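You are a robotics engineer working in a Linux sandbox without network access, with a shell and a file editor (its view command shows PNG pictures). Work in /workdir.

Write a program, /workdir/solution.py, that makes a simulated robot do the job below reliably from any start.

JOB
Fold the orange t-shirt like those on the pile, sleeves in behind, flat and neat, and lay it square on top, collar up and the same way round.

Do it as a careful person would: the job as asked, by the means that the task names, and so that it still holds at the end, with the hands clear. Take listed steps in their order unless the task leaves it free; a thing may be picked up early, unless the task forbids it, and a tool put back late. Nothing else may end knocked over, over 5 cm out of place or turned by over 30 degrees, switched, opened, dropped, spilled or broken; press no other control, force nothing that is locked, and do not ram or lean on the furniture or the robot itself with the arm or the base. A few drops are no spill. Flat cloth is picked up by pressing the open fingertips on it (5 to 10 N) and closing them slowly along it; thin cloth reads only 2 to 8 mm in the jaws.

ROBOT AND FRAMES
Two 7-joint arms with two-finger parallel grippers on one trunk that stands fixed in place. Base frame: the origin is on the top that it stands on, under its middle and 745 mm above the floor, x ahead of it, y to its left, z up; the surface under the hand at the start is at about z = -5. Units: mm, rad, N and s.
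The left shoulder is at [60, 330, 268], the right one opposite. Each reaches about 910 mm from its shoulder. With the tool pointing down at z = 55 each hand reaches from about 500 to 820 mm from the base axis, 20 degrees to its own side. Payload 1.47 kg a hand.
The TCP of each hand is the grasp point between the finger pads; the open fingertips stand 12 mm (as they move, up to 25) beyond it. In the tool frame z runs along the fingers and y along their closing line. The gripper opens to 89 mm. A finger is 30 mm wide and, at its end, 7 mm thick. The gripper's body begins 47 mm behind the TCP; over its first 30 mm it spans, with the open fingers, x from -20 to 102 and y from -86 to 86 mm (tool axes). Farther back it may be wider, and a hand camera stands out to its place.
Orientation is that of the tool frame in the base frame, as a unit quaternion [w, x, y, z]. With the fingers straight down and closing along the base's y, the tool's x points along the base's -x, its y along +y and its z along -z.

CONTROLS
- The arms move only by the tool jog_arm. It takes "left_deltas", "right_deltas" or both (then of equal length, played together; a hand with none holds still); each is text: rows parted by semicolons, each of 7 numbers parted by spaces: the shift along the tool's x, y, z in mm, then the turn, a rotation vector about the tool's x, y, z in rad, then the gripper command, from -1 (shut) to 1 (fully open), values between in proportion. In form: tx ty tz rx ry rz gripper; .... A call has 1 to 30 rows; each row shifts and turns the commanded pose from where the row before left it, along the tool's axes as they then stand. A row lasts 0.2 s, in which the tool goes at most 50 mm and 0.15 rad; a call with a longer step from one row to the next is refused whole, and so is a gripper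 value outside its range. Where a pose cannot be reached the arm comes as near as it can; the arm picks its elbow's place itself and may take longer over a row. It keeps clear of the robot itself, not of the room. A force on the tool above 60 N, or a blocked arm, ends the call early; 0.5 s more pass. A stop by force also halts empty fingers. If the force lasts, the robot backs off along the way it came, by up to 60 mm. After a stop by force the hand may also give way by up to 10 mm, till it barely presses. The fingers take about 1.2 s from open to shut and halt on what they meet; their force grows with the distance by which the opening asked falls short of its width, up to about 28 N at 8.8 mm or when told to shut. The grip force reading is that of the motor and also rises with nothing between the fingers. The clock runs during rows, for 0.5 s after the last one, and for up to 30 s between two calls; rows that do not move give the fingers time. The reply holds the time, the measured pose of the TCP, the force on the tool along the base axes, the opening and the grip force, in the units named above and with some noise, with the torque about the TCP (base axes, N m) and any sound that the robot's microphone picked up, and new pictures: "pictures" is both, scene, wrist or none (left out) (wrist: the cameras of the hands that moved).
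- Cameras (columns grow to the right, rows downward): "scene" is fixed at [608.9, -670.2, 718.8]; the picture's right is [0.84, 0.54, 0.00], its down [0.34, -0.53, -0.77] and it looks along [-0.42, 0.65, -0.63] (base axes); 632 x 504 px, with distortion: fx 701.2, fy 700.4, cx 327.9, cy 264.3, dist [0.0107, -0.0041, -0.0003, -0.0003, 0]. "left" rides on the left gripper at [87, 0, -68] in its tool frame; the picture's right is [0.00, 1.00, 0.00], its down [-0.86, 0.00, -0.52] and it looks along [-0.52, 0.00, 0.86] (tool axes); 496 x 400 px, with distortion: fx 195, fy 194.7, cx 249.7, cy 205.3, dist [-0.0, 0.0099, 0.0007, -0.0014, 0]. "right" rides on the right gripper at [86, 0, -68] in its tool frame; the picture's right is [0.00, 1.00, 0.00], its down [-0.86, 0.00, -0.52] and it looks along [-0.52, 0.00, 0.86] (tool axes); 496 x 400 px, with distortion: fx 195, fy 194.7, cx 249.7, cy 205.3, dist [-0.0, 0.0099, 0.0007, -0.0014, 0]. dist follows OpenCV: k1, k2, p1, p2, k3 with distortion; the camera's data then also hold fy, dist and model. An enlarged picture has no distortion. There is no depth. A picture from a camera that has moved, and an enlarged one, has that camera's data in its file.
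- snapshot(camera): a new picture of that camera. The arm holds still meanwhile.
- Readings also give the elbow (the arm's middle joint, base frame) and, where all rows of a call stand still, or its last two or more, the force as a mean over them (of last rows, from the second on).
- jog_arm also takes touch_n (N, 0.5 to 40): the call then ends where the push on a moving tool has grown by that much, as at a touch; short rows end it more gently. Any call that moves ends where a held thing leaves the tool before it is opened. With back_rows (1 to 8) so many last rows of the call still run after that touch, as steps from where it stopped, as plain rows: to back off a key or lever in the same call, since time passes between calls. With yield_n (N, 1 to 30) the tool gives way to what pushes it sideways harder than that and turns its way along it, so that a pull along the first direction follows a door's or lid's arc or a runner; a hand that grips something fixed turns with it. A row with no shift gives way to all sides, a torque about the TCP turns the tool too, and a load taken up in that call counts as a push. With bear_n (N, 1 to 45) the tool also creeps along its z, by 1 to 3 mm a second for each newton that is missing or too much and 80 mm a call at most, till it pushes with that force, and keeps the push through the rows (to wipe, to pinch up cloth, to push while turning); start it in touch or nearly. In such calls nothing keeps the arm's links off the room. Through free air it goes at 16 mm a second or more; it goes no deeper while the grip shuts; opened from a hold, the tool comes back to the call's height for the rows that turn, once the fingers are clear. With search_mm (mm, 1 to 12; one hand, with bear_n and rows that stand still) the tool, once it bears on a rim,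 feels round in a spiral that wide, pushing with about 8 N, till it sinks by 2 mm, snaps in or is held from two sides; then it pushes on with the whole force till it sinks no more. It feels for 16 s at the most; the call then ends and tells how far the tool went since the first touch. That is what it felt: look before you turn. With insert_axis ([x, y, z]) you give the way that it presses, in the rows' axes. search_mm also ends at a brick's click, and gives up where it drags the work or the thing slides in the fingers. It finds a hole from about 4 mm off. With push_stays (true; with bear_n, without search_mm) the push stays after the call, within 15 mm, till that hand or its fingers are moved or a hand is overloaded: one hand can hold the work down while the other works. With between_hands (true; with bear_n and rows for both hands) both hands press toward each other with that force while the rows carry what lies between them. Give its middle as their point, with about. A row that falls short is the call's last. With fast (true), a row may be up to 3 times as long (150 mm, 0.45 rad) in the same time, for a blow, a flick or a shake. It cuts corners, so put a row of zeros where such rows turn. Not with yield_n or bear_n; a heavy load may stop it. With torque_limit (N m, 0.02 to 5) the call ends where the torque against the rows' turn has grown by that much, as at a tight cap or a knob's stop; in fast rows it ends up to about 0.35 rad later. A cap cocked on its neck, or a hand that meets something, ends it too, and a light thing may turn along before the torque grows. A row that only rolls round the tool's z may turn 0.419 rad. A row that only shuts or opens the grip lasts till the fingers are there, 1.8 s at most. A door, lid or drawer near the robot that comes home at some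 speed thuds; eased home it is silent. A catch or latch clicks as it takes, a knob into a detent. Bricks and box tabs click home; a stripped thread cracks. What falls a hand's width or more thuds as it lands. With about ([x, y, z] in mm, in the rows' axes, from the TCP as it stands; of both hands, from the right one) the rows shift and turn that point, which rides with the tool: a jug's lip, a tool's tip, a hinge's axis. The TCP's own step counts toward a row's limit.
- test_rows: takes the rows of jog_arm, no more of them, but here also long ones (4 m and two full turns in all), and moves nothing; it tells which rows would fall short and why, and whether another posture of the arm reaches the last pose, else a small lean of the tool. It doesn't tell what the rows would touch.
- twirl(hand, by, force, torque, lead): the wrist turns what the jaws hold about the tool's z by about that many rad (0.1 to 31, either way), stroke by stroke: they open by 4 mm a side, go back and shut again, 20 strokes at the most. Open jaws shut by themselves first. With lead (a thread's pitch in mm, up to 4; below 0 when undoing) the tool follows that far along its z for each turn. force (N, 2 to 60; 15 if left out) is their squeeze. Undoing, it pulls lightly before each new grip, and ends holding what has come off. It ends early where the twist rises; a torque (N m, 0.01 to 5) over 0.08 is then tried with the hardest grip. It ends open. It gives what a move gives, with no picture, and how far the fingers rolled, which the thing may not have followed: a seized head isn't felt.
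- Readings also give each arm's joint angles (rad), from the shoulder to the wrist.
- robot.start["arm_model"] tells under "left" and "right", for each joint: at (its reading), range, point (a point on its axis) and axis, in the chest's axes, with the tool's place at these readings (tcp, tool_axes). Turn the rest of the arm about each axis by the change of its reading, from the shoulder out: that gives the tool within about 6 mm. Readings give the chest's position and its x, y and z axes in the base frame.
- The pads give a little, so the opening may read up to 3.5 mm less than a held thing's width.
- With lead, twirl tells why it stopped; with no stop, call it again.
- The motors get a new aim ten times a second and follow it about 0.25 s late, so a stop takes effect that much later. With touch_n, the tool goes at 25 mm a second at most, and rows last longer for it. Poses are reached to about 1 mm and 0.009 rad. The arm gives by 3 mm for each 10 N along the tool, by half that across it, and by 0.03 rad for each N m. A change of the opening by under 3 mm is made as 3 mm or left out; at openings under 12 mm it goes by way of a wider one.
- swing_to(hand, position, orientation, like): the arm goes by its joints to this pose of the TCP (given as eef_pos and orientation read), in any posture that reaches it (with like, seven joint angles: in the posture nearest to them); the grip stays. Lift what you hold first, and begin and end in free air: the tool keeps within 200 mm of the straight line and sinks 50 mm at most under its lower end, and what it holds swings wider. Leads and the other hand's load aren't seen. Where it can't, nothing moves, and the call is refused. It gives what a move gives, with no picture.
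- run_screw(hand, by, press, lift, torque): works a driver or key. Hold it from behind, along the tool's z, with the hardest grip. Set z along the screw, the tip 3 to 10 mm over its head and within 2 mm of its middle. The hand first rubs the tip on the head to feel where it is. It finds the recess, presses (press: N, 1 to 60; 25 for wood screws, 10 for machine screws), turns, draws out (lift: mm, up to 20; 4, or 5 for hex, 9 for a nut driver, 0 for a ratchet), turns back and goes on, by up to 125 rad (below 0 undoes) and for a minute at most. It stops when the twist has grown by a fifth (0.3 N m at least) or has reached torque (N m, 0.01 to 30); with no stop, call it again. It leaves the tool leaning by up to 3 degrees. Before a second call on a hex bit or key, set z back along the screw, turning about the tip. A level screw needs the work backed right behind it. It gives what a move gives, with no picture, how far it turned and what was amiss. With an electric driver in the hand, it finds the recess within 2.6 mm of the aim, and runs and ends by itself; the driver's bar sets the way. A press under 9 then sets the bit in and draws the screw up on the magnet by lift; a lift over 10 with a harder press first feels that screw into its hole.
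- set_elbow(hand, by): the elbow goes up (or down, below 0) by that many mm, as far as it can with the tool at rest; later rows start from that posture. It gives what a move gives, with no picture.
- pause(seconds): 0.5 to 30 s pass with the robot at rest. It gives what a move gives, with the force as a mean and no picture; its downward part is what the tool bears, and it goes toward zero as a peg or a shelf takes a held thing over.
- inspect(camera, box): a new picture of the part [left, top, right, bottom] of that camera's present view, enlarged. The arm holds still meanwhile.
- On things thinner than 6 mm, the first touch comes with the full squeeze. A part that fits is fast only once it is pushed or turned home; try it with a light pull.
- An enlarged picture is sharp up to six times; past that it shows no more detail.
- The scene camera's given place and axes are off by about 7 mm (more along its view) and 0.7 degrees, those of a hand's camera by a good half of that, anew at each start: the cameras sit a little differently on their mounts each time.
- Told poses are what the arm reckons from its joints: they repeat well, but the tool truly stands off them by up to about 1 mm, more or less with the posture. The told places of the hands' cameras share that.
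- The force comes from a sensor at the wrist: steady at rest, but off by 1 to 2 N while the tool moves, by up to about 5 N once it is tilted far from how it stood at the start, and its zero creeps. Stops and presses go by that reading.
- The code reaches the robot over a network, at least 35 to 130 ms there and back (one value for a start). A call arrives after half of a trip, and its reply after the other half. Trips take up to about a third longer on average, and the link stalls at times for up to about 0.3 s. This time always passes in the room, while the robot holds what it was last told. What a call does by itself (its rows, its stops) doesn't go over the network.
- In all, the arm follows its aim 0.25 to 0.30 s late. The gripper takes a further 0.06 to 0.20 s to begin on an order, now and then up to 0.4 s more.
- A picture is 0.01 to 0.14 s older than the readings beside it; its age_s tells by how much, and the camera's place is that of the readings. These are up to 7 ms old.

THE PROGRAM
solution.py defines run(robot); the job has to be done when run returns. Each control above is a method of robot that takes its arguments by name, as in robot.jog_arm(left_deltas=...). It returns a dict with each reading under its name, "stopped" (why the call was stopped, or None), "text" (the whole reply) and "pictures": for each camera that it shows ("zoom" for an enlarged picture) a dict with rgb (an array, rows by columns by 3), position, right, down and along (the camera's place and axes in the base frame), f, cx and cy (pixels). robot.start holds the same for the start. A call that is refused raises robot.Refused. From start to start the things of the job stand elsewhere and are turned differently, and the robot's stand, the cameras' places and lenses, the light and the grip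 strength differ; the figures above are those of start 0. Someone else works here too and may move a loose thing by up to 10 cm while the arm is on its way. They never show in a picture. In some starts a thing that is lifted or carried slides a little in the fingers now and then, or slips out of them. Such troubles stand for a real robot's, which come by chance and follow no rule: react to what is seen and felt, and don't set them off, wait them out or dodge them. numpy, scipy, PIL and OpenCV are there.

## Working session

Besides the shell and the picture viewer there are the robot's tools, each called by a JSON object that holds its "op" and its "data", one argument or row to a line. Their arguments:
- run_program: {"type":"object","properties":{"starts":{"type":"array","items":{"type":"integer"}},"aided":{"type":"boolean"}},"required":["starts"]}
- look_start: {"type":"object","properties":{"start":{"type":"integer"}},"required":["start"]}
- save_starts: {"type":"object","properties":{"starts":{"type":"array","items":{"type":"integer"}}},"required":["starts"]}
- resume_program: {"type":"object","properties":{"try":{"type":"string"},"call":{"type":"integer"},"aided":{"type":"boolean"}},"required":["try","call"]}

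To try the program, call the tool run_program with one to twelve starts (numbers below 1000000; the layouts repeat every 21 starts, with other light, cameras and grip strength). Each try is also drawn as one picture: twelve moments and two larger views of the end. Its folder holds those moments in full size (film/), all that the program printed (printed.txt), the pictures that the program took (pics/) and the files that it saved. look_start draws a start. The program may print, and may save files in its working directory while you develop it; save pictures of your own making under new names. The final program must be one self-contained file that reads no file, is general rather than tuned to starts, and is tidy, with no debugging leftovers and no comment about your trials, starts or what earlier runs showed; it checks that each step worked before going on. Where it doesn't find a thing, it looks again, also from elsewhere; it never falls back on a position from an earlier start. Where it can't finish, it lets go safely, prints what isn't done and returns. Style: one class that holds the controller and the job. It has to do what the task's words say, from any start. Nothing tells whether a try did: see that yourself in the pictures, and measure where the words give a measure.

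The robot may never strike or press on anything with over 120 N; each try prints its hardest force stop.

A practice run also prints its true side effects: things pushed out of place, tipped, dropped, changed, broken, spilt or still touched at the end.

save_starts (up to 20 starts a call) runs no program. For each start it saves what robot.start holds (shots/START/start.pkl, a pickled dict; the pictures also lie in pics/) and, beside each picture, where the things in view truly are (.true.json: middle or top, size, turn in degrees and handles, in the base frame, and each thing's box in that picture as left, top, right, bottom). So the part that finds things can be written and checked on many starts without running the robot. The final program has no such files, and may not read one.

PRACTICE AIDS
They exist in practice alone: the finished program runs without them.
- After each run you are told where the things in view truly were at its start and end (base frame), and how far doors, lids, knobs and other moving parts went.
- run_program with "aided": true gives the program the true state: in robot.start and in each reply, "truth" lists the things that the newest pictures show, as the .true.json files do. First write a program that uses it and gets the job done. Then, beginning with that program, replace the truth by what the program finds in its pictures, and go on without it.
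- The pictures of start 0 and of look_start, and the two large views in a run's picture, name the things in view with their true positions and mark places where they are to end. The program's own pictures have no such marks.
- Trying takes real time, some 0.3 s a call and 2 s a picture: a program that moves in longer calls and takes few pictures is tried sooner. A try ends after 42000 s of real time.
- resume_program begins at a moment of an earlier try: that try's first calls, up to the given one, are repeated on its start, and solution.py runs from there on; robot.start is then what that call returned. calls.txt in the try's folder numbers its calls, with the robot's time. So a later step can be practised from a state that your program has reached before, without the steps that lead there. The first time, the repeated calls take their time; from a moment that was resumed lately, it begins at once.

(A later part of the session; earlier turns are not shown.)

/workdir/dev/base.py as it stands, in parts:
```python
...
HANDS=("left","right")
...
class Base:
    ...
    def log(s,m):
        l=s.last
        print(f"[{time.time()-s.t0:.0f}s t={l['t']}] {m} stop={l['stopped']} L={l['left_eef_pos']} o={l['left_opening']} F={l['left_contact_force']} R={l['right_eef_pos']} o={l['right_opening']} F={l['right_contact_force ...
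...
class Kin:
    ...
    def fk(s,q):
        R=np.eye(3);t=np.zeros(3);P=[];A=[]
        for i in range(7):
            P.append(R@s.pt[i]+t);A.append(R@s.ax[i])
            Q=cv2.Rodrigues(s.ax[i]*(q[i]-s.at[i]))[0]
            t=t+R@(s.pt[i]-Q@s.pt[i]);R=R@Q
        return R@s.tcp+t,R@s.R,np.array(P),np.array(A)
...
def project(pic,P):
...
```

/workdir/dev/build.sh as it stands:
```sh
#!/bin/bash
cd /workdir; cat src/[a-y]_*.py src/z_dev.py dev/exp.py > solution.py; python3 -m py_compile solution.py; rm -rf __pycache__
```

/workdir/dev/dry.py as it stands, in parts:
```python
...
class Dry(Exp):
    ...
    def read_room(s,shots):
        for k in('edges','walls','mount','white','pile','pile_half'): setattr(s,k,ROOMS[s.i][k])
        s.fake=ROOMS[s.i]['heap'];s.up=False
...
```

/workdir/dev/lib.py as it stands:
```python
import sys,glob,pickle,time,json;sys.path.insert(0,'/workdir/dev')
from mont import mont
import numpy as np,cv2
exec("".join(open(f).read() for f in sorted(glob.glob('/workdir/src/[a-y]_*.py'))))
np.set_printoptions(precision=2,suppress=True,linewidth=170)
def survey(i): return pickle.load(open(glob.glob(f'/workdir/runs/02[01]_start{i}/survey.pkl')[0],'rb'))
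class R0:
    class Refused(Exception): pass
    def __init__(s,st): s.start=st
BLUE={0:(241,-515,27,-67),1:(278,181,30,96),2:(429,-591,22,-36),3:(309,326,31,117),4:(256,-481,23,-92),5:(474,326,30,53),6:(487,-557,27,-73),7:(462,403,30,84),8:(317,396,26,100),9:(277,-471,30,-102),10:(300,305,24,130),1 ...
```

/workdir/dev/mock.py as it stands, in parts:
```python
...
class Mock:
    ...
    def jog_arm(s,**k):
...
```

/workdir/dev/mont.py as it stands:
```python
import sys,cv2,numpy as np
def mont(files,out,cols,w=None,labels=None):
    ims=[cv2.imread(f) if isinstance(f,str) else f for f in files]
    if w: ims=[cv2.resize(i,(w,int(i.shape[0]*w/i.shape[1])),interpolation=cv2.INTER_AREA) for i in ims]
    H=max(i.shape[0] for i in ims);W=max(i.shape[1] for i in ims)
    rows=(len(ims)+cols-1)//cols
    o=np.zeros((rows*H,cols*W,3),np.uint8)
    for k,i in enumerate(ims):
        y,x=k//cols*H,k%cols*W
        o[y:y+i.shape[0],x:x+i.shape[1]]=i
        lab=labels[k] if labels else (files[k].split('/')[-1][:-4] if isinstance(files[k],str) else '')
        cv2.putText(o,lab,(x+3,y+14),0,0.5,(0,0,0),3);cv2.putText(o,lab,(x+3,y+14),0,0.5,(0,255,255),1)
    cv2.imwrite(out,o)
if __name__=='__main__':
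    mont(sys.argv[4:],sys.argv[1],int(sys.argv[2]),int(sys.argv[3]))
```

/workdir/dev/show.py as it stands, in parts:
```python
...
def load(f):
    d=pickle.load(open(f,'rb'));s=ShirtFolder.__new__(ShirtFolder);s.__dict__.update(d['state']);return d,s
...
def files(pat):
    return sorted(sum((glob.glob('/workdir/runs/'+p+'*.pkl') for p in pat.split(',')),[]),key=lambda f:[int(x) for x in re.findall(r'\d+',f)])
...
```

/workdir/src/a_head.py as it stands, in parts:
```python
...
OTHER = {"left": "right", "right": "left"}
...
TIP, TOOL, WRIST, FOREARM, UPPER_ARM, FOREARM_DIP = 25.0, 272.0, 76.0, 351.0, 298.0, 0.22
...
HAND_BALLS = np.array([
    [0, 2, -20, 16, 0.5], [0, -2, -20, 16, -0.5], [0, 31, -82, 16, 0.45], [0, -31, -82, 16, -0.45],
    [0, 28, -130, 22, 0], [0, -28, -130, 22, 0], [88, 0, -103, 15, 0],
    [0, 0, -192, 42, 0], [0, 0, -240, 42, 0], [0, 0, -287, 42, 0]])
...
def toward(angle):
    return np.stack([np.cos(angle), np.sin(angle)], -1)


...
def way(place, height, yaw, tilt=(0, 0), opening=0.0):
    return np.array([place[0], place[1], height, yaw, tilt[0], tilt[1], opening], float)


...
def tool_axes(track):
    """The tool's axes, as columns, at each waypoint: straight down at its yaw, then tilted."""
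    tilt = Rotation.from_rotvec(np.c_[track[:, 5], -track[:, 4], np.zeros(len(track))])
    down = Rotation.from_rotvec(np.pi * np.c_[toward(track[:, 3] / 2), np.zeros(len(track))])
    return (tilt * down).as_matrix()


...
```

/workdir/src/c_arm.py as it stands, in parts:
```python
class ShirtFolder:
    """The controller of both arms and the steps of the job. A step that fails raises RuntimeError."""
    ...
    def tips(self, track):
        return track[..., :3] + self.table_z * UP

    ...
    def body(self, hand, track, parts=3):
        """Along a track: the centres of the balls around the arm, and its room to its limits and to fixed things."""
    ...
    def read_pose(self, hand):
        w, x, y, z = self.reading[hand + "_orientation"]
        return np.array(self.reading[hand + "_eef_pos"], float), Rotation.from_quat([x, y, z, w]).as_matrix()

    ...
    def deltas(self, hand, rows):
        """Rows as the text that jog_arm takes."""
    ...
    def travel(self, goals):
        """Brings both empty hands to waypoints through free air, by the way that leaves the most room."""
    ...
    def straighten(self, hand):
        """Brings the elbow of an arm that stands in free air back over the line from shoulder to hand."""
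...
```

View /workdir/runs/043_start127/film.png

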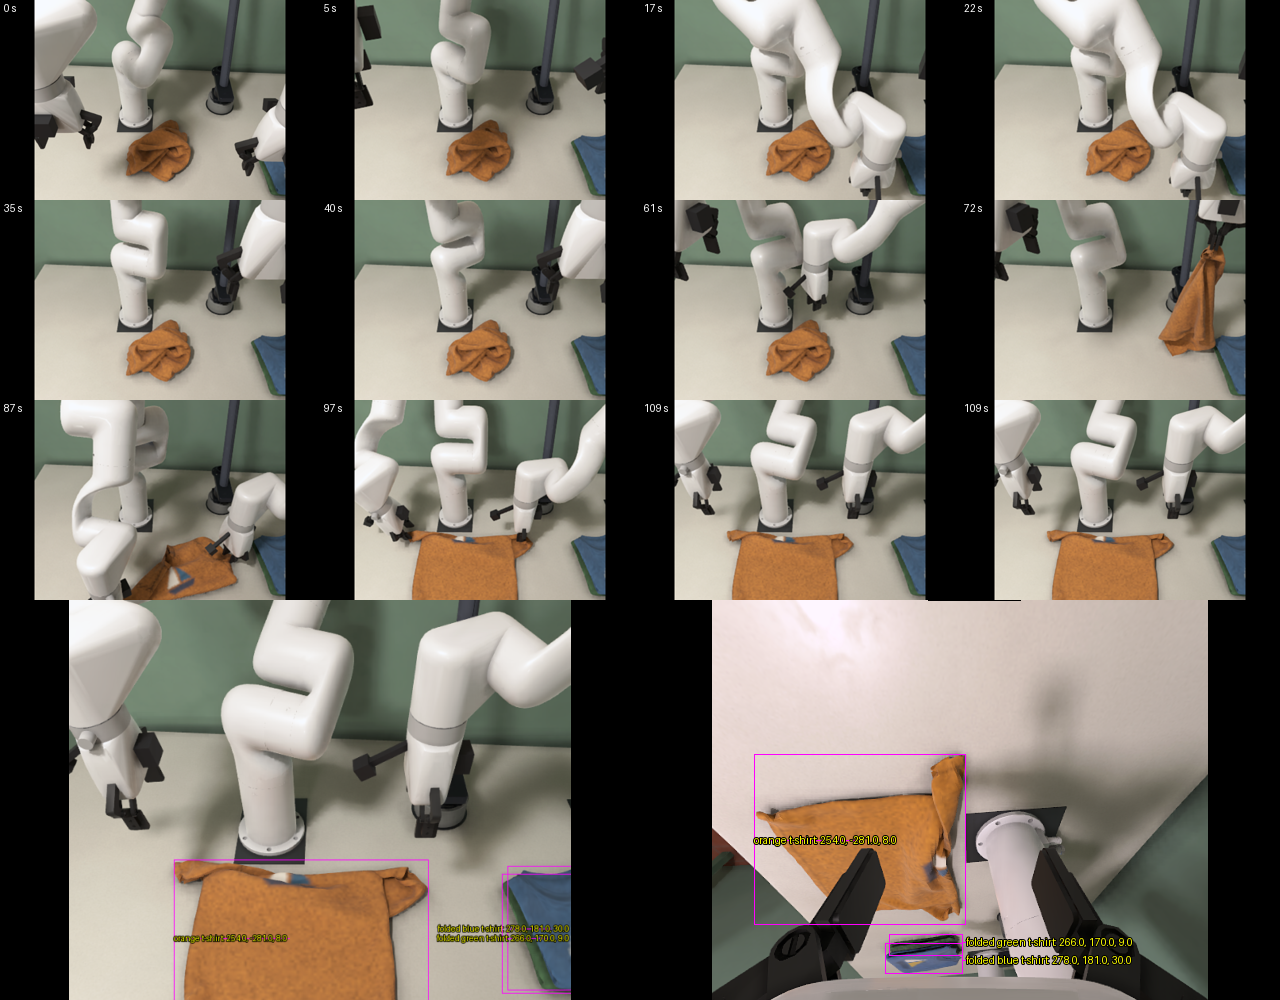

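```bash
cd /workdir && sed -n 1,75p dev/base.py; cat dev/coll.py dev/fitballs.py; python3 - <<'EOF'
import pickle
for i in range(20):
    s=pickle.load(open(f'shots/{i}/start.pkl','rb'));p=s['pictures']['scene'];print(i,p['position'],p['along'])
print(s['arm_model'])
EOF
grep -h "SHORT" runs/043_start*/log.txt | cut -c1-420
```

```text
import time, pickle
import numpy as np, cv2
from scipy.spatial.transform import Rotation as Rot
HANDS=("left","right")
def tool(yaw, pitch=0.0):
    """tool x points along yaw (camera on that side); pitch>0 swings the fingers toward tool x"""
    c,s=np.cos(yaw),np.sin(yaw)
    R=np.array([[c,s,0],[s,-c,0],[0,0,-1.]])
    return R@Rot.from_rotvec([0,pitch,0]).as_matrix()
class Base:
    def __init__(s,robot):
        s.r=robot; s.last=robot.start; s.t0=time.time()
        s.grip={h:(1.0 if s.last[h+"_opening"]>60 else -1.0) for h in HANDS}
        s.n=0
    def pose(s,h):
        q=s.last[h+"_orientation"]
        return np.array(s.last[h+"_eef_pos"],float),Rot.from_quat([q[1],q[2],q[3],q[0]]).as_matrix()
    def log(s,m):
        l=s.last
        print(f"[{time.time()-s.t0:.0f}s t={l['t']}] {m} stop={l['stopped']} L={l['left_eef_pos']} o={l['left_opening']} F={l['left_contact_force']} R={l['right_eef_pos']} o={l['right_opening']} F={l['right_contact_force']}",flush=True)
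    def call(s,name,**kw):
        r=getattr(s.r,name)(**kw)
        if "left_eef_pos" in r: s.last=r
        return r
    def play(s,paths,**kw):
        """paths: hand -> list of (pos,R,grip), one per row"""
        n=len(next(iter(paths.values())))
        for a in range(0,n,30):
            args={}
            for h,path in paths.items():
                p,R=s.pose(h) if a==0 else path[a-1][:2]
                rows=[]
                for q,Q,g in path[a:a+30]:
                    rows.append(" ".join(f"{v:.4f}" for v in [*(R.T@(q-p)),*Rot.from_matrix(R.T@Q).as_rotvec(),g]))
                    p,R=q,Q; s.grip[h]=g
                args[h+"_deltas"]=";".join(rows)
            r=s.call("jog_arm",**args,**kw)
            if r["stopped"]: break
        return r
    def move(s,step=48,turn=0.145,**kw):
        """left=[(pos,R,grip),...] waypoints; None keeps"""
        ways={h:kw.pop(h) for h in HANDS if h in kw}
        ways={h:(w if isinstance(w,list) else [w]) for h,w in ways.items()}
        cur={h:(*s.pose(h),s.grip[h]) for h in ways}
        paths={h:[] for h in ways}
        for k in range(len(next(iter(ways.values())))):
            nxt={};n=1
            for h in ways:
                w=tuple(ways[h][k])+(None,None,None)
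                p,R,g=[c if v is None else v for v,c in zip(w,cur[h])]
                nxt[h]=(np.array(p,float),R,g)
                n=max(n,np.linalg.norm(nxt[h][0]-cur[h][0])/step,Rot.from_matrix(cur[h][1].T@R).magnitude()/turn)
            n=int(np.ceil(n))
            for h in ways:
                (p0,R0,g0),(p1,R1,g1)=cur[h],nxt[h]
                rv=Rot.from_matrix(R0.T@R1).as_rotvec()
                for i in range(1,n+1):
                    f=i/n
                    paths[h].append((p0+f*(p1-p0),R0@Rot.from_rotvec(f*rv).as_matrix(),g1))
            cur=nxt
        return s.play(paths,**kw)
    def save(s,name,r):
        pickle.dump(r,open(f"{name}.pkl","wb"))

class Kin:
    def __init__(s,model,chest):
        s.at=np.array(model["at"]); s.rng=np.array(model["range"])
        s.pt=np.array(model["point"])+chest; s.ax=np.array(model["axis"]); s.ax/=np.linalg.norm(s.ax,axis=1)[:,None]
        s.tcp=np.array(model["tcp"])+chest; s.R=np.array(model["tool_axes"]).T
    def fk(s,q):
        R=np.eye(3);t=np.zeros(3);P=[];A=[]
        for i in range(7):
            P.append(R@s.pt[i]+t);A.append(R@s.ax[i])
            Q=cv2.Rodrigues(s.ax[i]*(q[i]-s.at[i]))[0]
            t=t+R@(s.pt[i]-Q@s.pt[i]);R=R@Q
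import sys;sys.path.insert(0,'/workdir/dev')
from why import *
import collections
s=room(0);s.table_z=-5.;s.walls=np.zeros((0,3));s.pile=None
def parse(n):
    out=[]
    for paths,text in pickle.load(open(f'/workdir/runs/{n}/coll.pkl','rb')):
        m=[(int(a),b) for a,b in re.findall(r'\(row (\d+): ([^;]*);',text)]
        first=[int(x) for x in re.findall(r'fall short: rows? (\d+)',text)]
        out.append((paths,min(first)-1 if m else None,min(m)[1] if m else text[:30],text))
    return out
if __name__=='__main__':
  for n in sys.argv[1:]:
    D=parse(n);print(collections.Counter(d[2] for d in D).most_common(8));print([d[3] for d in D if d[1]][1][:400])
    G=collections.defaultdict(list)
    for paths,k,reason,text in D:
        if k is not None and k<3: continue
        kk=-1 if k is None else k
        B=[body_terms(s,h,p[[kk,kk]],1) for h,p in paths.items()]
        if len(B)==2:
            g=norm(B[0][0][0][:,None]-B[1][0][0][None])-RADII[:,None]-RADII;a=tuple(sorted(map(int,np.unravel_index(g.argmin(),g.shape))));v=g.min()
        else: a=['roll','strain','lean','table','own','other','foot','bracket','mast'][B[0][1][:,0].argmin()];v=B[0][1].min()
        G[(a,reason[:28])].append(v)
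    print('early',collections.Counter((d[1],d[2][:30]) for d in D if d[1] is not None and d[1]<3))
    for k,v in sorted(G.items()):
        if len(v)>4: print(k,len(v),np.percentile(v,[0,10,50,90,100]).round())
import sys;sys.path.insert(0,'/workdir/dev')
from coll import *
def geo(h,w):
    t=s.lean(h,np.array([w]));tips,axes=s.tips(t),tool_axes(t);e,wr,f,_=s.links(h,tips,axes[:,:,2]);sh=s.shoulder[h]
    return np.r_[tips[0],axes[0].ravel(),e[0],wr[0],f[0],sh,1 if h=='left' else -1]
A,B,Y=[],[],[]
for n in('042_start0','042_start4'):
    for paths,k,reason,_ in parse(n):
        if k is not None and (k<3 or 'other arm' not in reason): continue
        g=[geo(h,p[-1 if k is None else k-1]) for h,p in paths.items()];A.append(g[0]);B.append(g[1]);Y.append(k is not None)
A,B,Y=map(np.array,(A,B,Y))
C,Z=[],[]
for paths,k,reason,_ in parse('041_start4'):
    if k is not None and (k<3 or 'body' not in reason): continue
    (h,p),=paths.items();C.append(geo(h,p[-1 if k is None else k-1]));Z.append(k is not None)
C,Z=np.array(C),np.array(Z)
names=dict(rt=15,ky=30,kz=-75,kr=24,by=22,bz=-125,br=34,cx=85,cy=0,cz=-97,cr=24,z1=-180,r1=38,z2=-230,r2=38,z3=-285,r3=40,wl=0,wr=45,w2l=30,w2r=40,f1l=0,f1r=45,f2l=0,f2r=45,f3l=0,f3r=55,er=75,ur=70,
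 ped=63,foot=50,m0=0,mr=20,bx=20,bzz=90,brr=25)
def balls(G,p):
    tips,axes,e,w,f,sh,sg=G[:,:3],G[:,3:12].reshape(-1,3,3),G[:,12:15],G[:,15:18],G[:,18:21],G[:,21:24],G[:,24:]
    H=np.array([[0,0,-20,p['rt']],[0,p['ky'],p['kz'],p['kr']],[0,-p['ky'],p['kz'],p['kr']],[0,p['by'],p['bz'],p['br']],[0,-p['by'],p['bz'],p['br']],[p['cx'],p['cy'],p['cz'],p['cr']],[0,0,p['z1'],p['r1']],[0,0,p['z2'],p['r2']],[0,0,p['z3'],p['r3']]])
    lat=unit(np.cross(axes[:,:,2],f))*(sg if MIRROR else 1)
    arm=[w+p['wl']*lat,w+p['w2l']*lat,w-80*f+p['f1l']*lat,w-160*f+p['f2l']*lat,w-250*f+p['f3l']*lat,e,(2*e+sh)/3,(e+2*sh)/3]
    return np.concatenate([tips[:,None]+H[:,:3]@axes.transpose(0,2,1),np.stack(arm,1)],1),np.r_[H[:,3],p['wr'],p['w2r'],p['f1r'],p['f2r'],p['f3r'],p['er'],p['ur'],p['ur']]
def gaps(x,full=False):
    p=dict(zip(names,x));(a,r),(b,_),(c,_)=balls(A,p),balls(B,p),balls(C,p)
    g=(norm(a[:,:,None]-b[:,None])-r[:,None]-r).reshape(len(a),-1)
    c=c[:,:9]
    f=np.concatenate([to_rod(c,*e)-R-r[:9] for *e,R in(((60,330,0),(60,330,268),p['ped']),((60,-330,0),(60,-330,268),p['ped']),((0,0,0),(0,0,40),p['foot']),((p['m0'],0,0),(-130,0,800),p['mr']),((-80,0,p['bzz']),(p['bx'],0,p['bzz']),p['brr']))],1)
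    return (g,f) if full else (g.min(1),f.min(1))
x0=np.array(list(names.values()),float)
def res(x):
    g,f=gaps(x);r=np.r_[np.where(Y,g,np.minimum(g,0)),np.where(Z,f,np.minimum(f,0))];return np.r_[r,(x-x0)*.6]
MIRROR=1
for upd in (dict(),dict(wr=50,w2r=50),dict(wr=40,w2r=40,f1r=38)):
  p=dict(names);p.update(rt=15,ky=44,kz=-82,kr=16,by=28,bz=-130,br=22,cx=88,cz=-103,cr=15,z1=-192,r1=42,z2=-240,r2=42,z3=-287,r3=42,wr=45,w2l=0,w2r=45,f1r=42,f2r=44,f3r=66,er=95,ped=78,foot=56,m0=15,mr=20,bx=5,bzz=90,brr=36);p.update(upd)
  x=np.array(list(p.values()),float);g,f=gaps(x);G,F=gaps(x,True)
  print(np.percentile(g[Y],[1,10,50,90,97,99]).round(),np.percentile(f[Z],[1,10,50,90,97,99]).round())
  D=collections.defaultdict(list)
  for v,k in zip(g[Y],G[Y].argmin(1)): D[tuple(sorted(divmod(int(k),17)))].append(v)
  for v,k in zip(f[Z],F[Z].argmin(1)): D[(100+int(k)//9,int(k)%9)].append(v)
  if not upd: print("; ".join(f"{k} n{len(v)} {np.percentile(v,[10,50,90]).round()}" for k,v in sorted(D.items()) if len(v)>9))
0 [ 608.9 -670.2  718.8] [-0.4191  0.6492 -0.6347]
1 [ 769.1 -223.6  740.8] [-0.7282 -0.0804 -0.6806]
2 [ 727.7 -264.5  809.3] [-0.691   0.0952 -0.7166]
3 [713.5 137.7 669.7] [-0.7399 -0.2743 -0.6143]
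4 [ 192.3 -542.2  801.4] [-0.0255  0.6424 -0.7659]
5 [1330.4 -428.2  808. ] [-0.826   0.3632 -0.4311]
6 [-347.7 -161.4  642.6] [ 0.8135 -0.0762 -0.5765]
7 [1078.3   23.1  866.2] [-0.792  -0.0046 -0.6105]
8 [-156.5 -337.1 1087.5] [ 0.455   0.3983 -0.7964]
9 [530.6 392.8 640.9] [-0.5637 -0.55   -0.6163]
10 [ 946.2 -351.7  618.6] [-0.8398  0.1925 -0.5076]
11 [1068.4  598.2  834.8] [-0.6937 -0.4702 -0.5456]
12 [ 710.1 -569.4  713.6] [-0.5127  0.5417 -0.6661]
13 [ 142.7 -606.   537.9] [ 0.177   0.8545 -0.4884]
14 [842.8  71.3 746. ] [-0.7805  0.121  -0.6134]
15 [ 795.4 -345.5  848.7] [-0.7085  0.1175 -0.6958]
16 [-378.3 -498.8  694. ] [ 0.7263  0.3752 -0.576 ]
17 [-325.2 -423.3  612.5] [ 0.7285  0.4709 -0.4975]
18 [-332.3  862.9  902.5] [ 0.5478 -0.5488 -0.6315]
19 [ 747.9 -331.1  743.5] [-0.7197  0.1464 -0.6787]
{'left': {'at': [0.69848, 0.30578, 0.09547, 1.64427, -0.03176, 1.19258, -2.33944], 'range': [[-3.05433, 3.05433], [-2.02458, 2.05949], [-3.05433, 3.05433], [-0.05236, 3.15905], [-3.05433, 3.05433], [-1.65806, 3.10669], [-3.05433, 3.05433]], 'point': [[60.0, 330.0, 0.0], [60.0, 330.0, 0.0], [127.5, 273.3, 279.5], [162.5, 237.4, 263.7], [405.7, -10.0, 209.4], [405.7, -10.0, 209.4], [458.6, -64.6, 112.4]], 'axis': [[0.0, 0.0, -1.0], [0.643, 0.7658, 0.0], [-0.2305, 0.1935, -0.9536], [0.7097, 0.7039, -0.0287], [-0.647, 0.6674, 0.3688], [0.7183, 0.6958, 0.0009], [-0.001, -0.0003, 1.0]], 'slides': [False, False, False, False, False, False, False], 'tcp': [458.8, -64.5, -37.4], 'tool_axes': [[-1.0, -0.0008, -0.001], [-0.0008, 1.0, 0.0003], [0.001, 0.0003, -1.0]]}, 'right': {'at': [-1.07373, -0.68539, 0.51225, 2.46545, 0.32638, 1.30935, 2.39215], 'range': [[-3.05433, 3.05433], [-2.02458, 2.05949], [-3.05433, 3.05433], [-0.05236, 3.15905], [-3.05433, 3.05433], [-1.65806, 3.10669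], [-3.05433, 3.05433]], 'point': [[60.0, -330.0, 0.0], [60.0, -330.0, 0.0], [-28.4, -167.0, 226.9], [11.1, -185.8, 255.8], [283.9, -406.2, 238.2], [283.9, -406.2, 238.2], [339.4, -458.1, 141.1]], 'axis': [[0.0, 0.0, 1.0], [0.879, 0.4769, 0.0], [-0.3019, 0.5564, 0.7741], [0.5852, 0.7492, -0.3103], [0.7064, -0.6588, -0.2586], [0.6819, 0.7314, -0.0006], [-0.0005, -0.0004, -1.0]], 'slides': [False, False, False, False, False, False, False], 'tcp': [339.3, -458.2, -8.6], 'tool_axes': [[-1.0, 0.0009, 0.0005], [0.0009, 1.0, -0.0004], [-0.0005, -0.0004, -1.0]]}}
#36 [1415s t=125.9]   move<travel<approach  420 173 125 o=88.8 F=-0 0 0 j3=-1.8 j5=0.5 j7=-0.0 | 184 145 157 o=88.3 F=0 -0 0 j3=0.6 j5=-0.1 j7=1.5 SHORT ['(row 3: the arm would meet the other arm; short by 23.0 mm and 0.035 rad)']
#59 [2342s t=205.7]   move<travel<approach  228 36 492 o=27.6 F=0 0 -0 j3=0.2 j5=-0.2 j7=2.2 | 201 -89 321 o=28.1 F=-0 -0 -0 j3=0.4 j5=0.3 j7=1.1 SHORT ['(row 6: the arm would meet the other arm; short by 26.0 mm and 0.035 rad)']
#83 [3060s t=275.6]   move<travel<approach  198 83 349 o=28.4 F=0 0 0 j3=0.1 j5=-0.1 j7=1.2 | 116 -19 444 o=28.1 F=-0 0 -0 j3=0.6 j5=0.4 j7=1.7 SHORT ['(row 7: the arm would meet the other arm; short by 10.0 mm and 0.035 rad)']
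#36 [1046s t=116.8]   move<turn_over<logged  166 -213 490 o=2.5 F=0 -0 -0 j3=0.5 j5=-0.1 j7=1.1 | 408 -287 488 o=1.7 F=-0 0 -0 j3=0.3 j5=0.1 j7=0.3 SHORT ['(row 27: the arm would meet the other arm; short by 19.0 mm and 0.07 rad)']
#30 [905s t=108.7]   move<free_hem<logged STOP stopped in row 16 (left hand): the arm was blocked (arm near the other arm); the commanded pose is now the measured one 310 -83 254 o=2.4 F=-0 -0 -0 j3=1.6 j5=-0.6 j7=-1.0 | 202 -69 257 o=3.3 F=-0 0 -0 j3=0.3 j5=0.2 j7=0.2 SHORT ['(row 16: the arm would meet the other arm; short by 12.0 mm and 0.07 rad)', '(row 16: the arm would meet the other arm; short by 14.0 mm and 0
#36 [1215s t=117.5]   move<turn_over<logged  199 -246 475 o=2.5 F=-0 0 -1 j3=0.3 j5=-0.1 j7=1.4 | 475 -261 464 o=2.0 F=-0 1 -1 j3=-0.4 j5=-0.0 j7=0.2 SHORT ['(row 1: the arm would meet the other arm; short by 13.0 mm and 0.052 rad)']
#76 [3196s t=242.1]   move<turn_over<logged  213 -234 481 o=2.8 F=-1 0 -1 j3=0.3 j5=-0.1 j7=1.2 | 470 -270 483 o=2.5 F=-0 -0 -0 j3=0.4 j5=0.0 j7=0.2 SHORT ['(row 28: the arm would meet the other arm; short by 20.0 mm and 0.087 rad)']
```

```bash
cd /workdir && sed -n 75,110p dev/base.py; cat > /tmp/t2.py <<'EOF'
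import sys;sys.path.insert(0,'/workdir/dev')
from show import *
import base
for n in (127,134,137,139):
    st=pickle.load(open(f'/workdir/shots/{n%21}/start.pkl','rb'));d,s=load(files(f'043_start{n}/02')[0])
    print(n,s.walls.round(2).tolist())
    for l in open(f'/workdir/runs/043_start{n}/log.txt'):
        if 'outside' in l and 'STOP' in l:
            h='left' if '(left hand)' in l else 'right'
            m=re.findall(r'(-?\d+) (-?\d+) (-?\d+) o=\S+ F=.*? j3=(\S+) j5=(\S+) j7=(\S+)',l)[h=='right'];m=np.array(m,float)
            K=base.Kin(st['arm_model'][h],np.array(st['chest position']))
            def res(q):
                o=K.fk(q);return np.r_[o[0]-m[:3],300*o[1][:2,2],100*(q[[2,4,6]]-m[3:])]
            q=least_squares(res,np.r_[0,-.3,m[3],1,m[4],1.2,m[5]]);o=K.fk(q.x);P=np.array(o[2])
            print('  ',h,m[:3],q.x.round(2),round(q.cost),'J3',P[2].round(),'elbow',P[3].round(),'to wall',(s.walls[:,2]-P[[2,3],:2]@s.walls[:,:2].T).min(1).round(),'axis4',np.round(o[3][3],2),'model',s.body(h,[way(m,m[2]-25,0)])[0][0,14].round())
EOF
python3 /tmp/t2.py; ls runs/043_start137/pics | head -30; python3 - <<'EOF'
import sys;sys.path.insert(0,'/workdir/dev')
from lib import *
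F=[f'/workdir/runs/043_start{n}/film/'+x for n in (134,137,139) for x in sorted(__import__('os').listdir(f'/workdir/runs/043_start{n}/film'))[:3]]
mont([cv2.imread(f) for f in F],'/workdir/dev/m.png',3,labels=[f[-25:] for f in F])
EOF
```

```text
            t=t+R@(s.pt[i]-Q@s.pt[i]);R=R@Q
        return R@s.tcp+t,R@s.R,np.array(P),np.array(A)
    def ik(s,p,R,q=None):
        p=np.array(p,float)
        az=np.arctan2(p[1]-s.pt[0][1],p[0]-s.pt[0][0])
        yaw=np.arctan2(R[1,0],R[0,0])
        sg=np.sign(s.ax[0][2])
        if q is None: q=np.array([sg*az,-0.2,0,1.9,0,1.3,sg*((az-yaw+np.pi)%(2*np.pi)-np.pi)])
        q=np.array(q,float)
        for it in range(60):
            p0,R0,P,A=s.fk(q)
            e=np.r_[(p-p0)/300,cv2.Rodrigues(R@R0.T)[0].ravel()]
            if np.abs(e).max()<1e-3: break
            J=np.vstack([np.cross(A,p0-P).T/300,A.T]);J[:,2]*=0.0
            d=J.T@np.linalg.solve(J@J.T+1e-3*np.eye(6),e)
            q=np.clip(q+d*min(1,0.4/np.abs(d).max()),s.rng[:,0]+0.05,s.rng[:,1]-0.05)
        return q,np.abs(e).max()
def quat(R):
    q=Rot.from_matrix(R).as_quat(); return [float(q[3]),*map(float,q[:3])]
def swing(b,h,p,R):
    k=b.kin[h]; q,e=k.ik(p,R)
    return b.call("swing_to",hand=h,position=[float(v) for v in p],orientation=quat(R),like=[float(v) for v in q])
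def project(pic,P):
    P=np.asarray(P,float)-pic["position"]
    z=P@pic["along"]; zz=np.maximum(z,1e-3)
    x=P@pic["right"]/zz;y=P@pic["down"]/zz
    if "dist" in pic:
        k1,k2,p1,p2,k3=pic["dist"];r=np.minimum(x*x+y*y,4)
        g=1+r*(k1+r*(k2+r*k3))
        x,y=x*g+2*p1*x*y+p2*(r+2*x*x),y*g+p1*(r+2*y*y)+2*p2*x*y
    return np.stack([np.where(z>1,pic["f"]*x+pic["cx"],-1e4),pic.get("fy",pic["f"])*y+pic["cy"]],-1)
def ortho(pic,z,x0=-150,x1=900,y0=-900,y1=900,res=2):
    X,Y=np.meshgrid(np.arange(x1,x0,-res),np.arange(y1,y0,-res),indexing="ij")
    uv=project(pic,np.stack([X,Y,X*0+z],-1)).astype(np.float32)
    return cv2.remap(pic["rgb"],uv[...,0],uv[...,1],cv2.INTER_LINEAR)
def mk(robot):
127 [[0.05, 1.0, 572.23], [-1.0, 0.05, 232.91]]
   right [ 162. -502.  141.] [-0.4  -1.18 -0.67  2.99 -0.63  1.31  1.1 ] 11 J3 [-190. -225.  379.] elbow [-188. -261.  417.] to wall [55. 59.] axis4 [0.52 0.63 0.57] model [ -20. -194.  521.]
   right [ 161. -503.  188.] [-0.43 -1.17 -0.52  2.88 -0.48  1.41  1.  ] 63 J3 [-186. -219.  382.] elbow [-181. -250.  424.] to wall [59. 66.] axis4 [0.53 0.71 0.46] model [ -54. -135.  463.]
134 [[0.18, 0.98, 844.26], [-0.98, 0.18, 239.8]]
   left [237. 535. 441.] [-0.07 -0.71 -0.42  1.95 -0.28  1.85  0.2 ] 3 J3 [-131.  317.  490.] elbow [-96. 341. 521.] to wall [54. 84.] axis4 [-0.37  0.89 -0.26] model [-22. 235. 538.]
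137 [[0.18, 0.98, 935.76], [-0.98, 0.18, 236.34]]
   left [214. 569. 347.] [-0.54 -0.7  -0.3   2.27 -0.19  1.55  1.  ] 0 J3 [-102.  233.  492.] elbow [-77. 266. 524.] to wall [ 93. 111.] axis4 [-0.68  0.7  -0.19] model [-14. 214. 532.]
   left [252. 519. 444.] [ 0.14 -0.75 -0.47  1.93 -0.33  1.89  2.  ] 8 J3 [-137.  359.  483.] elbow [-99. 377. 515.] to wall [36. 70.] axis4 [-0.2   0.93 -0.31] model [-28. 243. 539.]
   left [248. 523. 441.] [-0.01 -0.72 -0.42  1.95 -0.28  1.85  2.1 ] 3 J3 [-132.  329.  489.] elbow [-96. 350. 520.] to wall [46. 78.] axis4 [-0.31  0.91 -0.27] model [-27. 240. 538.]
139 [[0.07, 1.0, 775.83], [-1.0, 0.07, 217.38]]
   left [282. 170. 157.] [-0.19 -0.84  0.78  2.76  0.62  1.14 -0.6 ] 3 J3 [-155.  289.  463.] elbow [-124.  257.  490.] to wall [44. 77.] axis4 [0.33 0.78 0.53] model [-38. 401. 540.]
   left [273. 150. 244.] [-0.46 -1.13  0.8   2.53  0.7   1.58 -0.3 ] 0 J3 [-177.  212.  394.] elbow [-146.  186.  427.] to wall [27. 59.] axis4 [-0.03  0.76  0.65] model [-51. 424. 528.]
   left [267. 161. 258.] [-0.09 -0.91  0.57  2.55  0.44  1.43  0.  ] 14 J3 [-170.  310.  449.] elbow [-140.  284.  483.] to wall [27. 59.] axis4 [0.25 0.87 0.42] model [-63. 431. 520.]
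   left [281. 162. 266.] [-0.22 -0.92  0.62  2.5   0.48  1.46 -0.  ] 3 J3 [-167.  279.  446.] elbow [-135.  255.  480.] to wall [33. 66.] axis4 [0.17 0.87 0.46] model [-58. 420. 526.]
   left [280. 163. 260.] [-0.29 -0.96  0.67  2.51  0.53  1.48  0.  ] 10 J3 [-169.  262.  437.] elbow [-137.  238.  471.] to wall [31. 65.] axis4 [0.12 0.85 0.51] model [-59. 421. 526.]
000_left.json
000_left.png
000_right.json
000_right.png
000_scene.json
000_scene.png
001_left.json
001_left.png
001_right.json
001_right.png
002_left.json
002_left.png
002_right.json
002_right.png
003_left.json
003_left.png
003_right.json
003_right.png
005_left.json
005_left.png
005_right.json
005_right.png
020_left.json
020_left.png
020_right.json
020_right.png
021_left.json
021_left.png
021_right.json
021_right.png
```

View /workdir/dev/m.png

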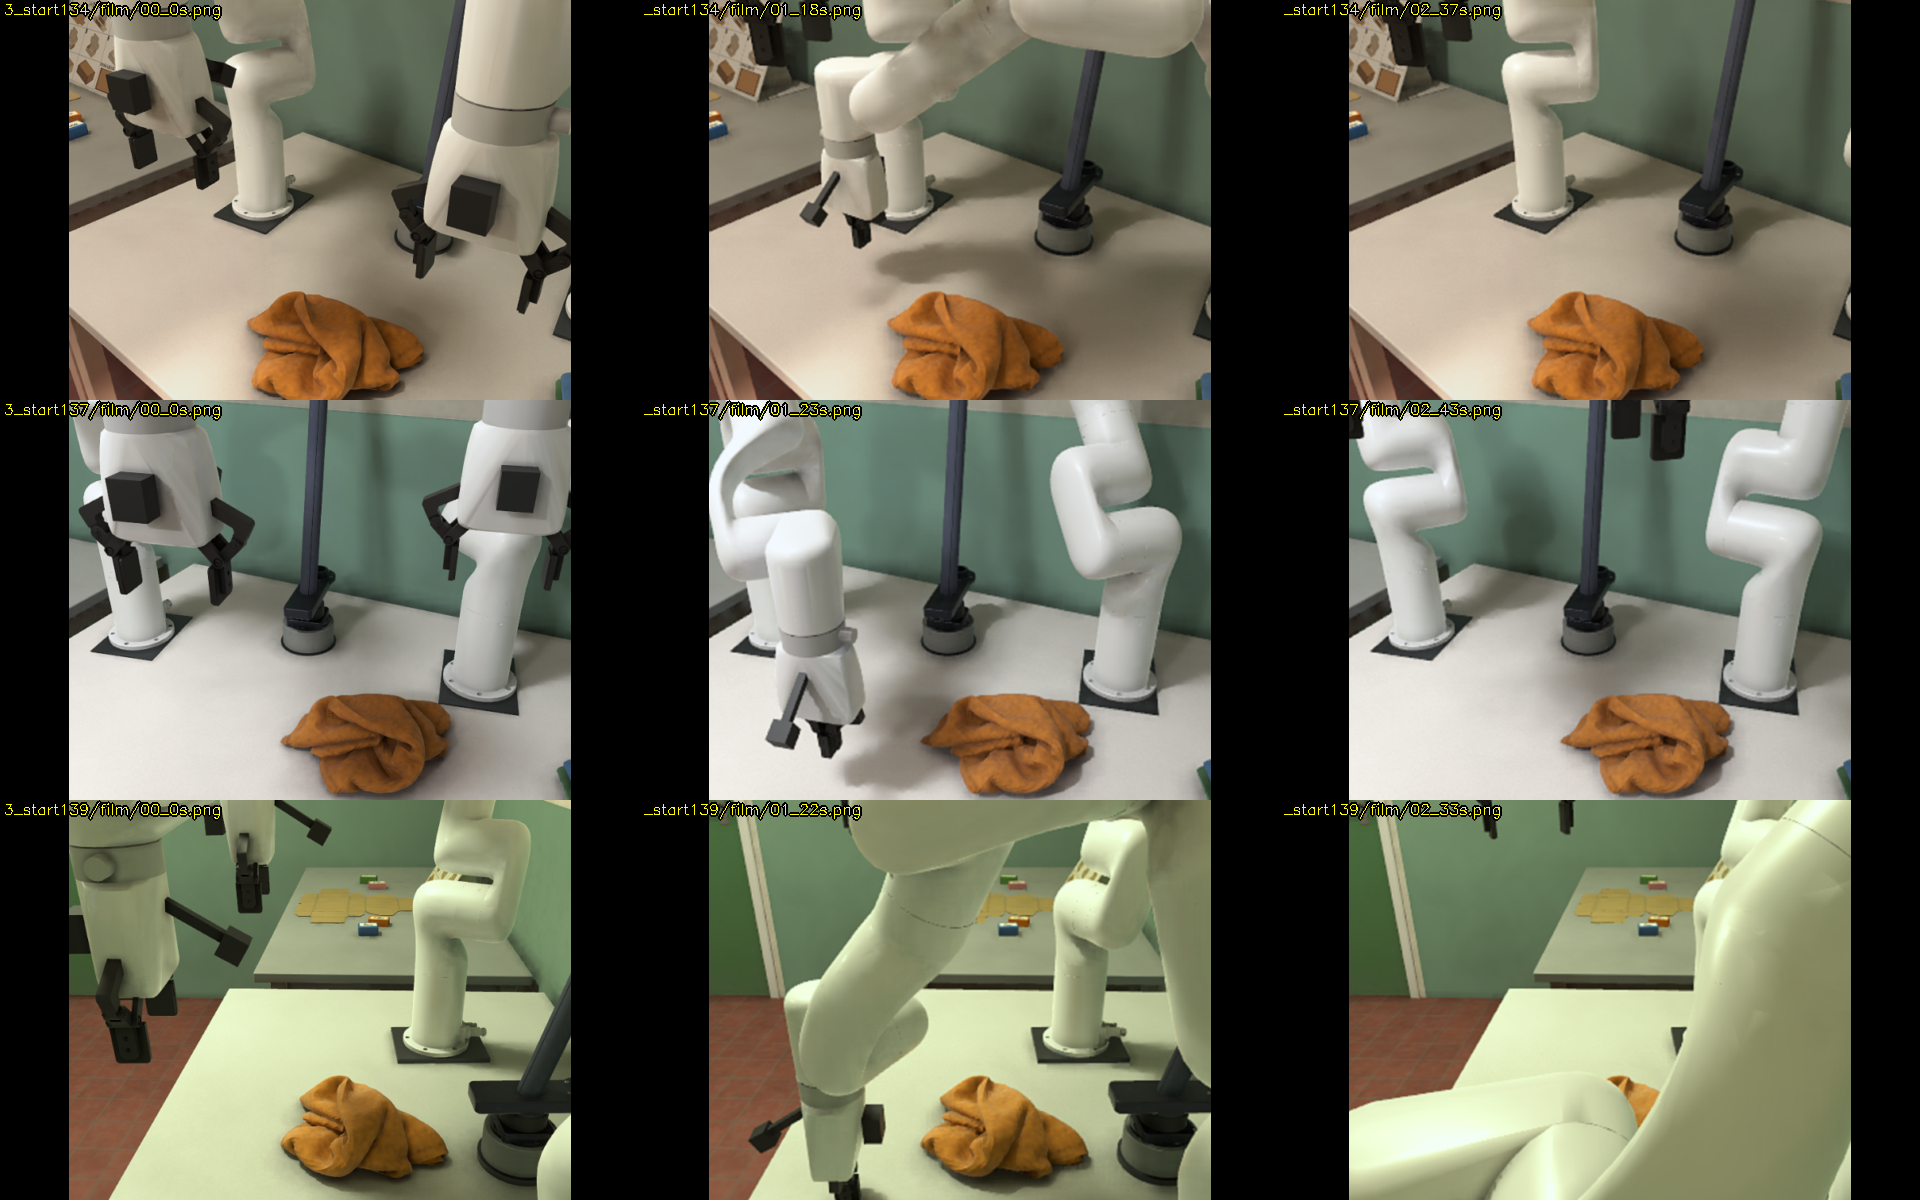

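```bash
cd /workdir && cat > dev/balls.py <<'EOF'
import sys;sys.path.insert(0,'/workdir/dev')
from lib import *
import base
ims=[];L=[]
for n,h in((13,'right'),(13,'left'),(4,'right'),(9,'left'),(11,'right'),(7,'left'),(5,'left'),(5,'right'),(16,'right'),(18,'left')):
    st=pickle.load(open(f'/workdir/shots/{n}/start.pkl','rb'));s=ShirtFolder(R0(st));p,A=s.read_pose(h);tip=p+TIP*A[:,2];pic=st['pictures']['scene']
    c=base.project(pic,tip-110*A[:,2]);k=pic['f']/((tip-pic['position'])@pic['along']);Z=200/(k*170)
    M=np.array([[Z,0,200-Z*c[0]],[0,Z,200-Z*c[1]]]);im=cv2.warpAffine(pic['rgb'][...,::-1].copy(),M,(400,400))
    for b in HAND_BALLS:
        P=tip+A@(b[:3]+[0,89*b[4],0]);q=M@np.r_[base.project(pic,P),1];r=b[3]*Z*pic['f']/((P-pic['position'])@pic['along'])
        cv2.circle(im,tuple(int(v) for v in q),int(r),(0,0,255),1)
    ims.append(im);L.append(f'{n}{h}')
mont(ims,'/workdir/dev/m.png',5,labels=L)
EOF
python3 dev/balls.py
cat > dev/exp.py <<'EOF'
RESUME = {}
ROUNDS = 1
class Exp(Dev):
    def vary(s, n): s.n = n
    def do_job(s):
        s.read_room(s.survey())
        rng = np.random.default_rng(s.n); out = []
        for hand in HANDS:
            sg = np.sign(s.shoulder[hand][1]); sh = s.shoulder[hand][:2]; o = OTHER[hand]
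            park = way(s.shoulder[o][:2] + 380 * toward(-sg * .2), 420, 0, opening=89)
            if s.n == 9:
                az = -sg * .5
                for roll in (0, .8, 1.57, 2.4, -1.57):
                    s.travel({hand: way(sh + 400 * toward(az), 200, az + roll, opening=30), o: park})
                    s.reading = s.robot.set_elbow(hand=hand, by=200)
                    for z in (3, 100, 250, 450):
                        for tilt in (0, .2):
                            path = np.array([way(sh + r * toward(az), z, az + roll, -tilt * toward(az), 30) for r in np.r_[400, np.arange(340, 100, -10)]])
                            ax = tool_axes(path)
                            r = s.robot.test_rows(**{hand + "_deltas": s.deltas(hand, list(zip(s.tips(path) - TIP * ax[:, :, 2], ax, path[:, 6])))})
                            out.append((hand, roll, z, tilt, r["text"]))
            else:
                s.travel({hand: way(sh + (400, 0), 300, 0, opening=30), o: park})
                for k in range(30):
                    az = -sg * rng.uniform(-.3, .8)
                    goal = way(sh + rng.uniform(290, 520) * toward(az), rng.uniform(150, 470), az + rng.uniform(-2, 2), rng.uniform(-.2, .2, 2) * (k % 2), 30)
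                    rows = s.rows({hand: [goal]}, 42, .125)[hand]; per = (30, 30, 4)[k % 3]
                    for a in range(0, len(rows), per):
                        before = s.reading; s.reading = s.robot.jog_arm(**{hand + "_deltas": s.deltas(hand, rows[a:a + per])})
                        out.append((hand, "jog", rows[a:a + per], before, s.reading))
                    s.state[hand] = goal
                    before = s.reading
                    try: s.reading = s.robot.set_elbow(hand=hand, by=(200, 60)[k % 2])
                    except s.robot.Refused as e: out.append((hand, "refused", str(e), before, before)); continue
                    out.append((hand, "elbow", goal, before, s.reading))
                    before = s.reading; s.straighten(hand)
                    if s.reading is not before: out.append((hand, "swing", goal, before, s.reading))
        pickle.dump(out, open("data.pkl", "wb"))
EOF
dev/build.sh
```

```text
(no output)
```

View /workdir/dev/m.png

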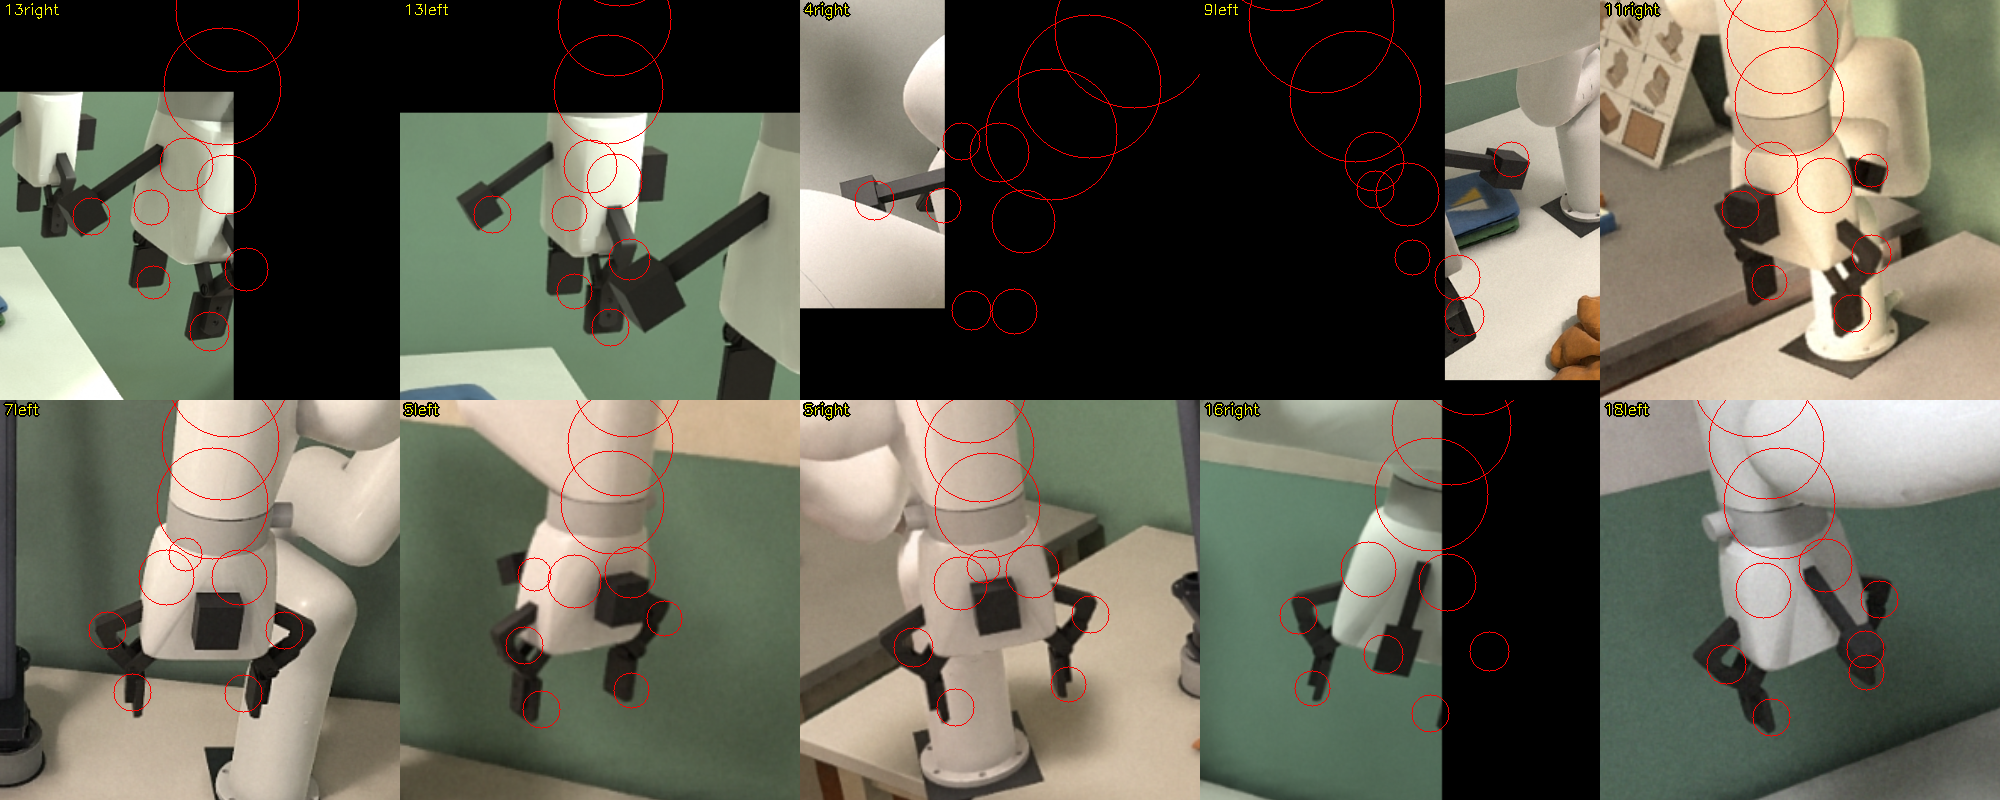

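{"op": "run_program", "data": {
  "starts": [9,30],
  "aided": true
}}

```text
start 9: the program ran to its end; ended at 70 s after 106 calls; force stops 0; side effects: none; picture: runs/044_start9/film.png
truly, at the start (base frame, mm): orange t-shirt middle [240.0, -14.0, 24.0], its own corners (two of the hem, then the upper outer ends) [[258.0, -7.0, 0.0], [195.0, 14.0, 0.0], [154.0, 26.0, 4.0], [339.0, -25.0, 0.0]], the middle of its top edge [164.0, 72.0, 0.0], 24% lying open; folded blue t-shirt middle [277.0, -471.0, 30.0], turned -102.0 degrees; folded green t-shirt middle [287.0, -474.0, 9.0], turned -105.0 degrees
truly, at the end (base frame, mm): orange t-shirt middle [240.0, -14.0, 24.0], its own corners (two of the hem, then the upper outer ends) [[258.0, -7.0, 0.0], [195.0, 14.0, 0.0], [154.0, 26.0, 4.0], [339.0, -25.0, 0.0]], the middle of its top edge [164.0, 72.0, 0.0], 24% lying open; folded blue t-shirt middle [277.0, -471.0, 30.0], turned -102.0 degrees; folded green t-shirt middle [287.0, -474.0, 9.0], turned -105.0 degrees

start 30: the program ran to its end; ended at 320 s after 186 calls; force stops 0; side effects: none; picture: runs/044_start30/film.png
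truly, at the start (base frame, mm): orange t-shirt middle [240.0, -14.0, 24.0], its own corners (two of the hem, then the upper outer ends) [[258.0, -7.0, 0.0], [195.0, 14.0, 0.0], [154.0, 26.0, 4.0], [339.0, -25.0, 0.0]], the middle of its top edge [164.0, 72.0, 0.0], 24% lying open; folded blue t-shirt middle [277.0, -471.0, 30.0], turned -102.0 degrees; folded green t-shirt middle [287.0, -474.0, 9.0], turned -105.0 degrees
truly, at the end (base frame, mm): orange t-shirt middle [240.0, -14.0, 24.0], its own corners (two of the hem, then the upper outer ends) [[258.0, -7.0, 0.0], [195.0, 14.0, 0.0], [154.0, 26.0, 4.0], [339.0, -25.0, 0.0]], the middle of its top edge [164.0, 72.0, 0.0], 24% lying open; folded blue t-shirt middle [277.0, -471.0, 30.0], turned -102.0 degrees; folded green t-shirt middle [287.0, -474.0, 9.0], turned -105.0 degrees
```

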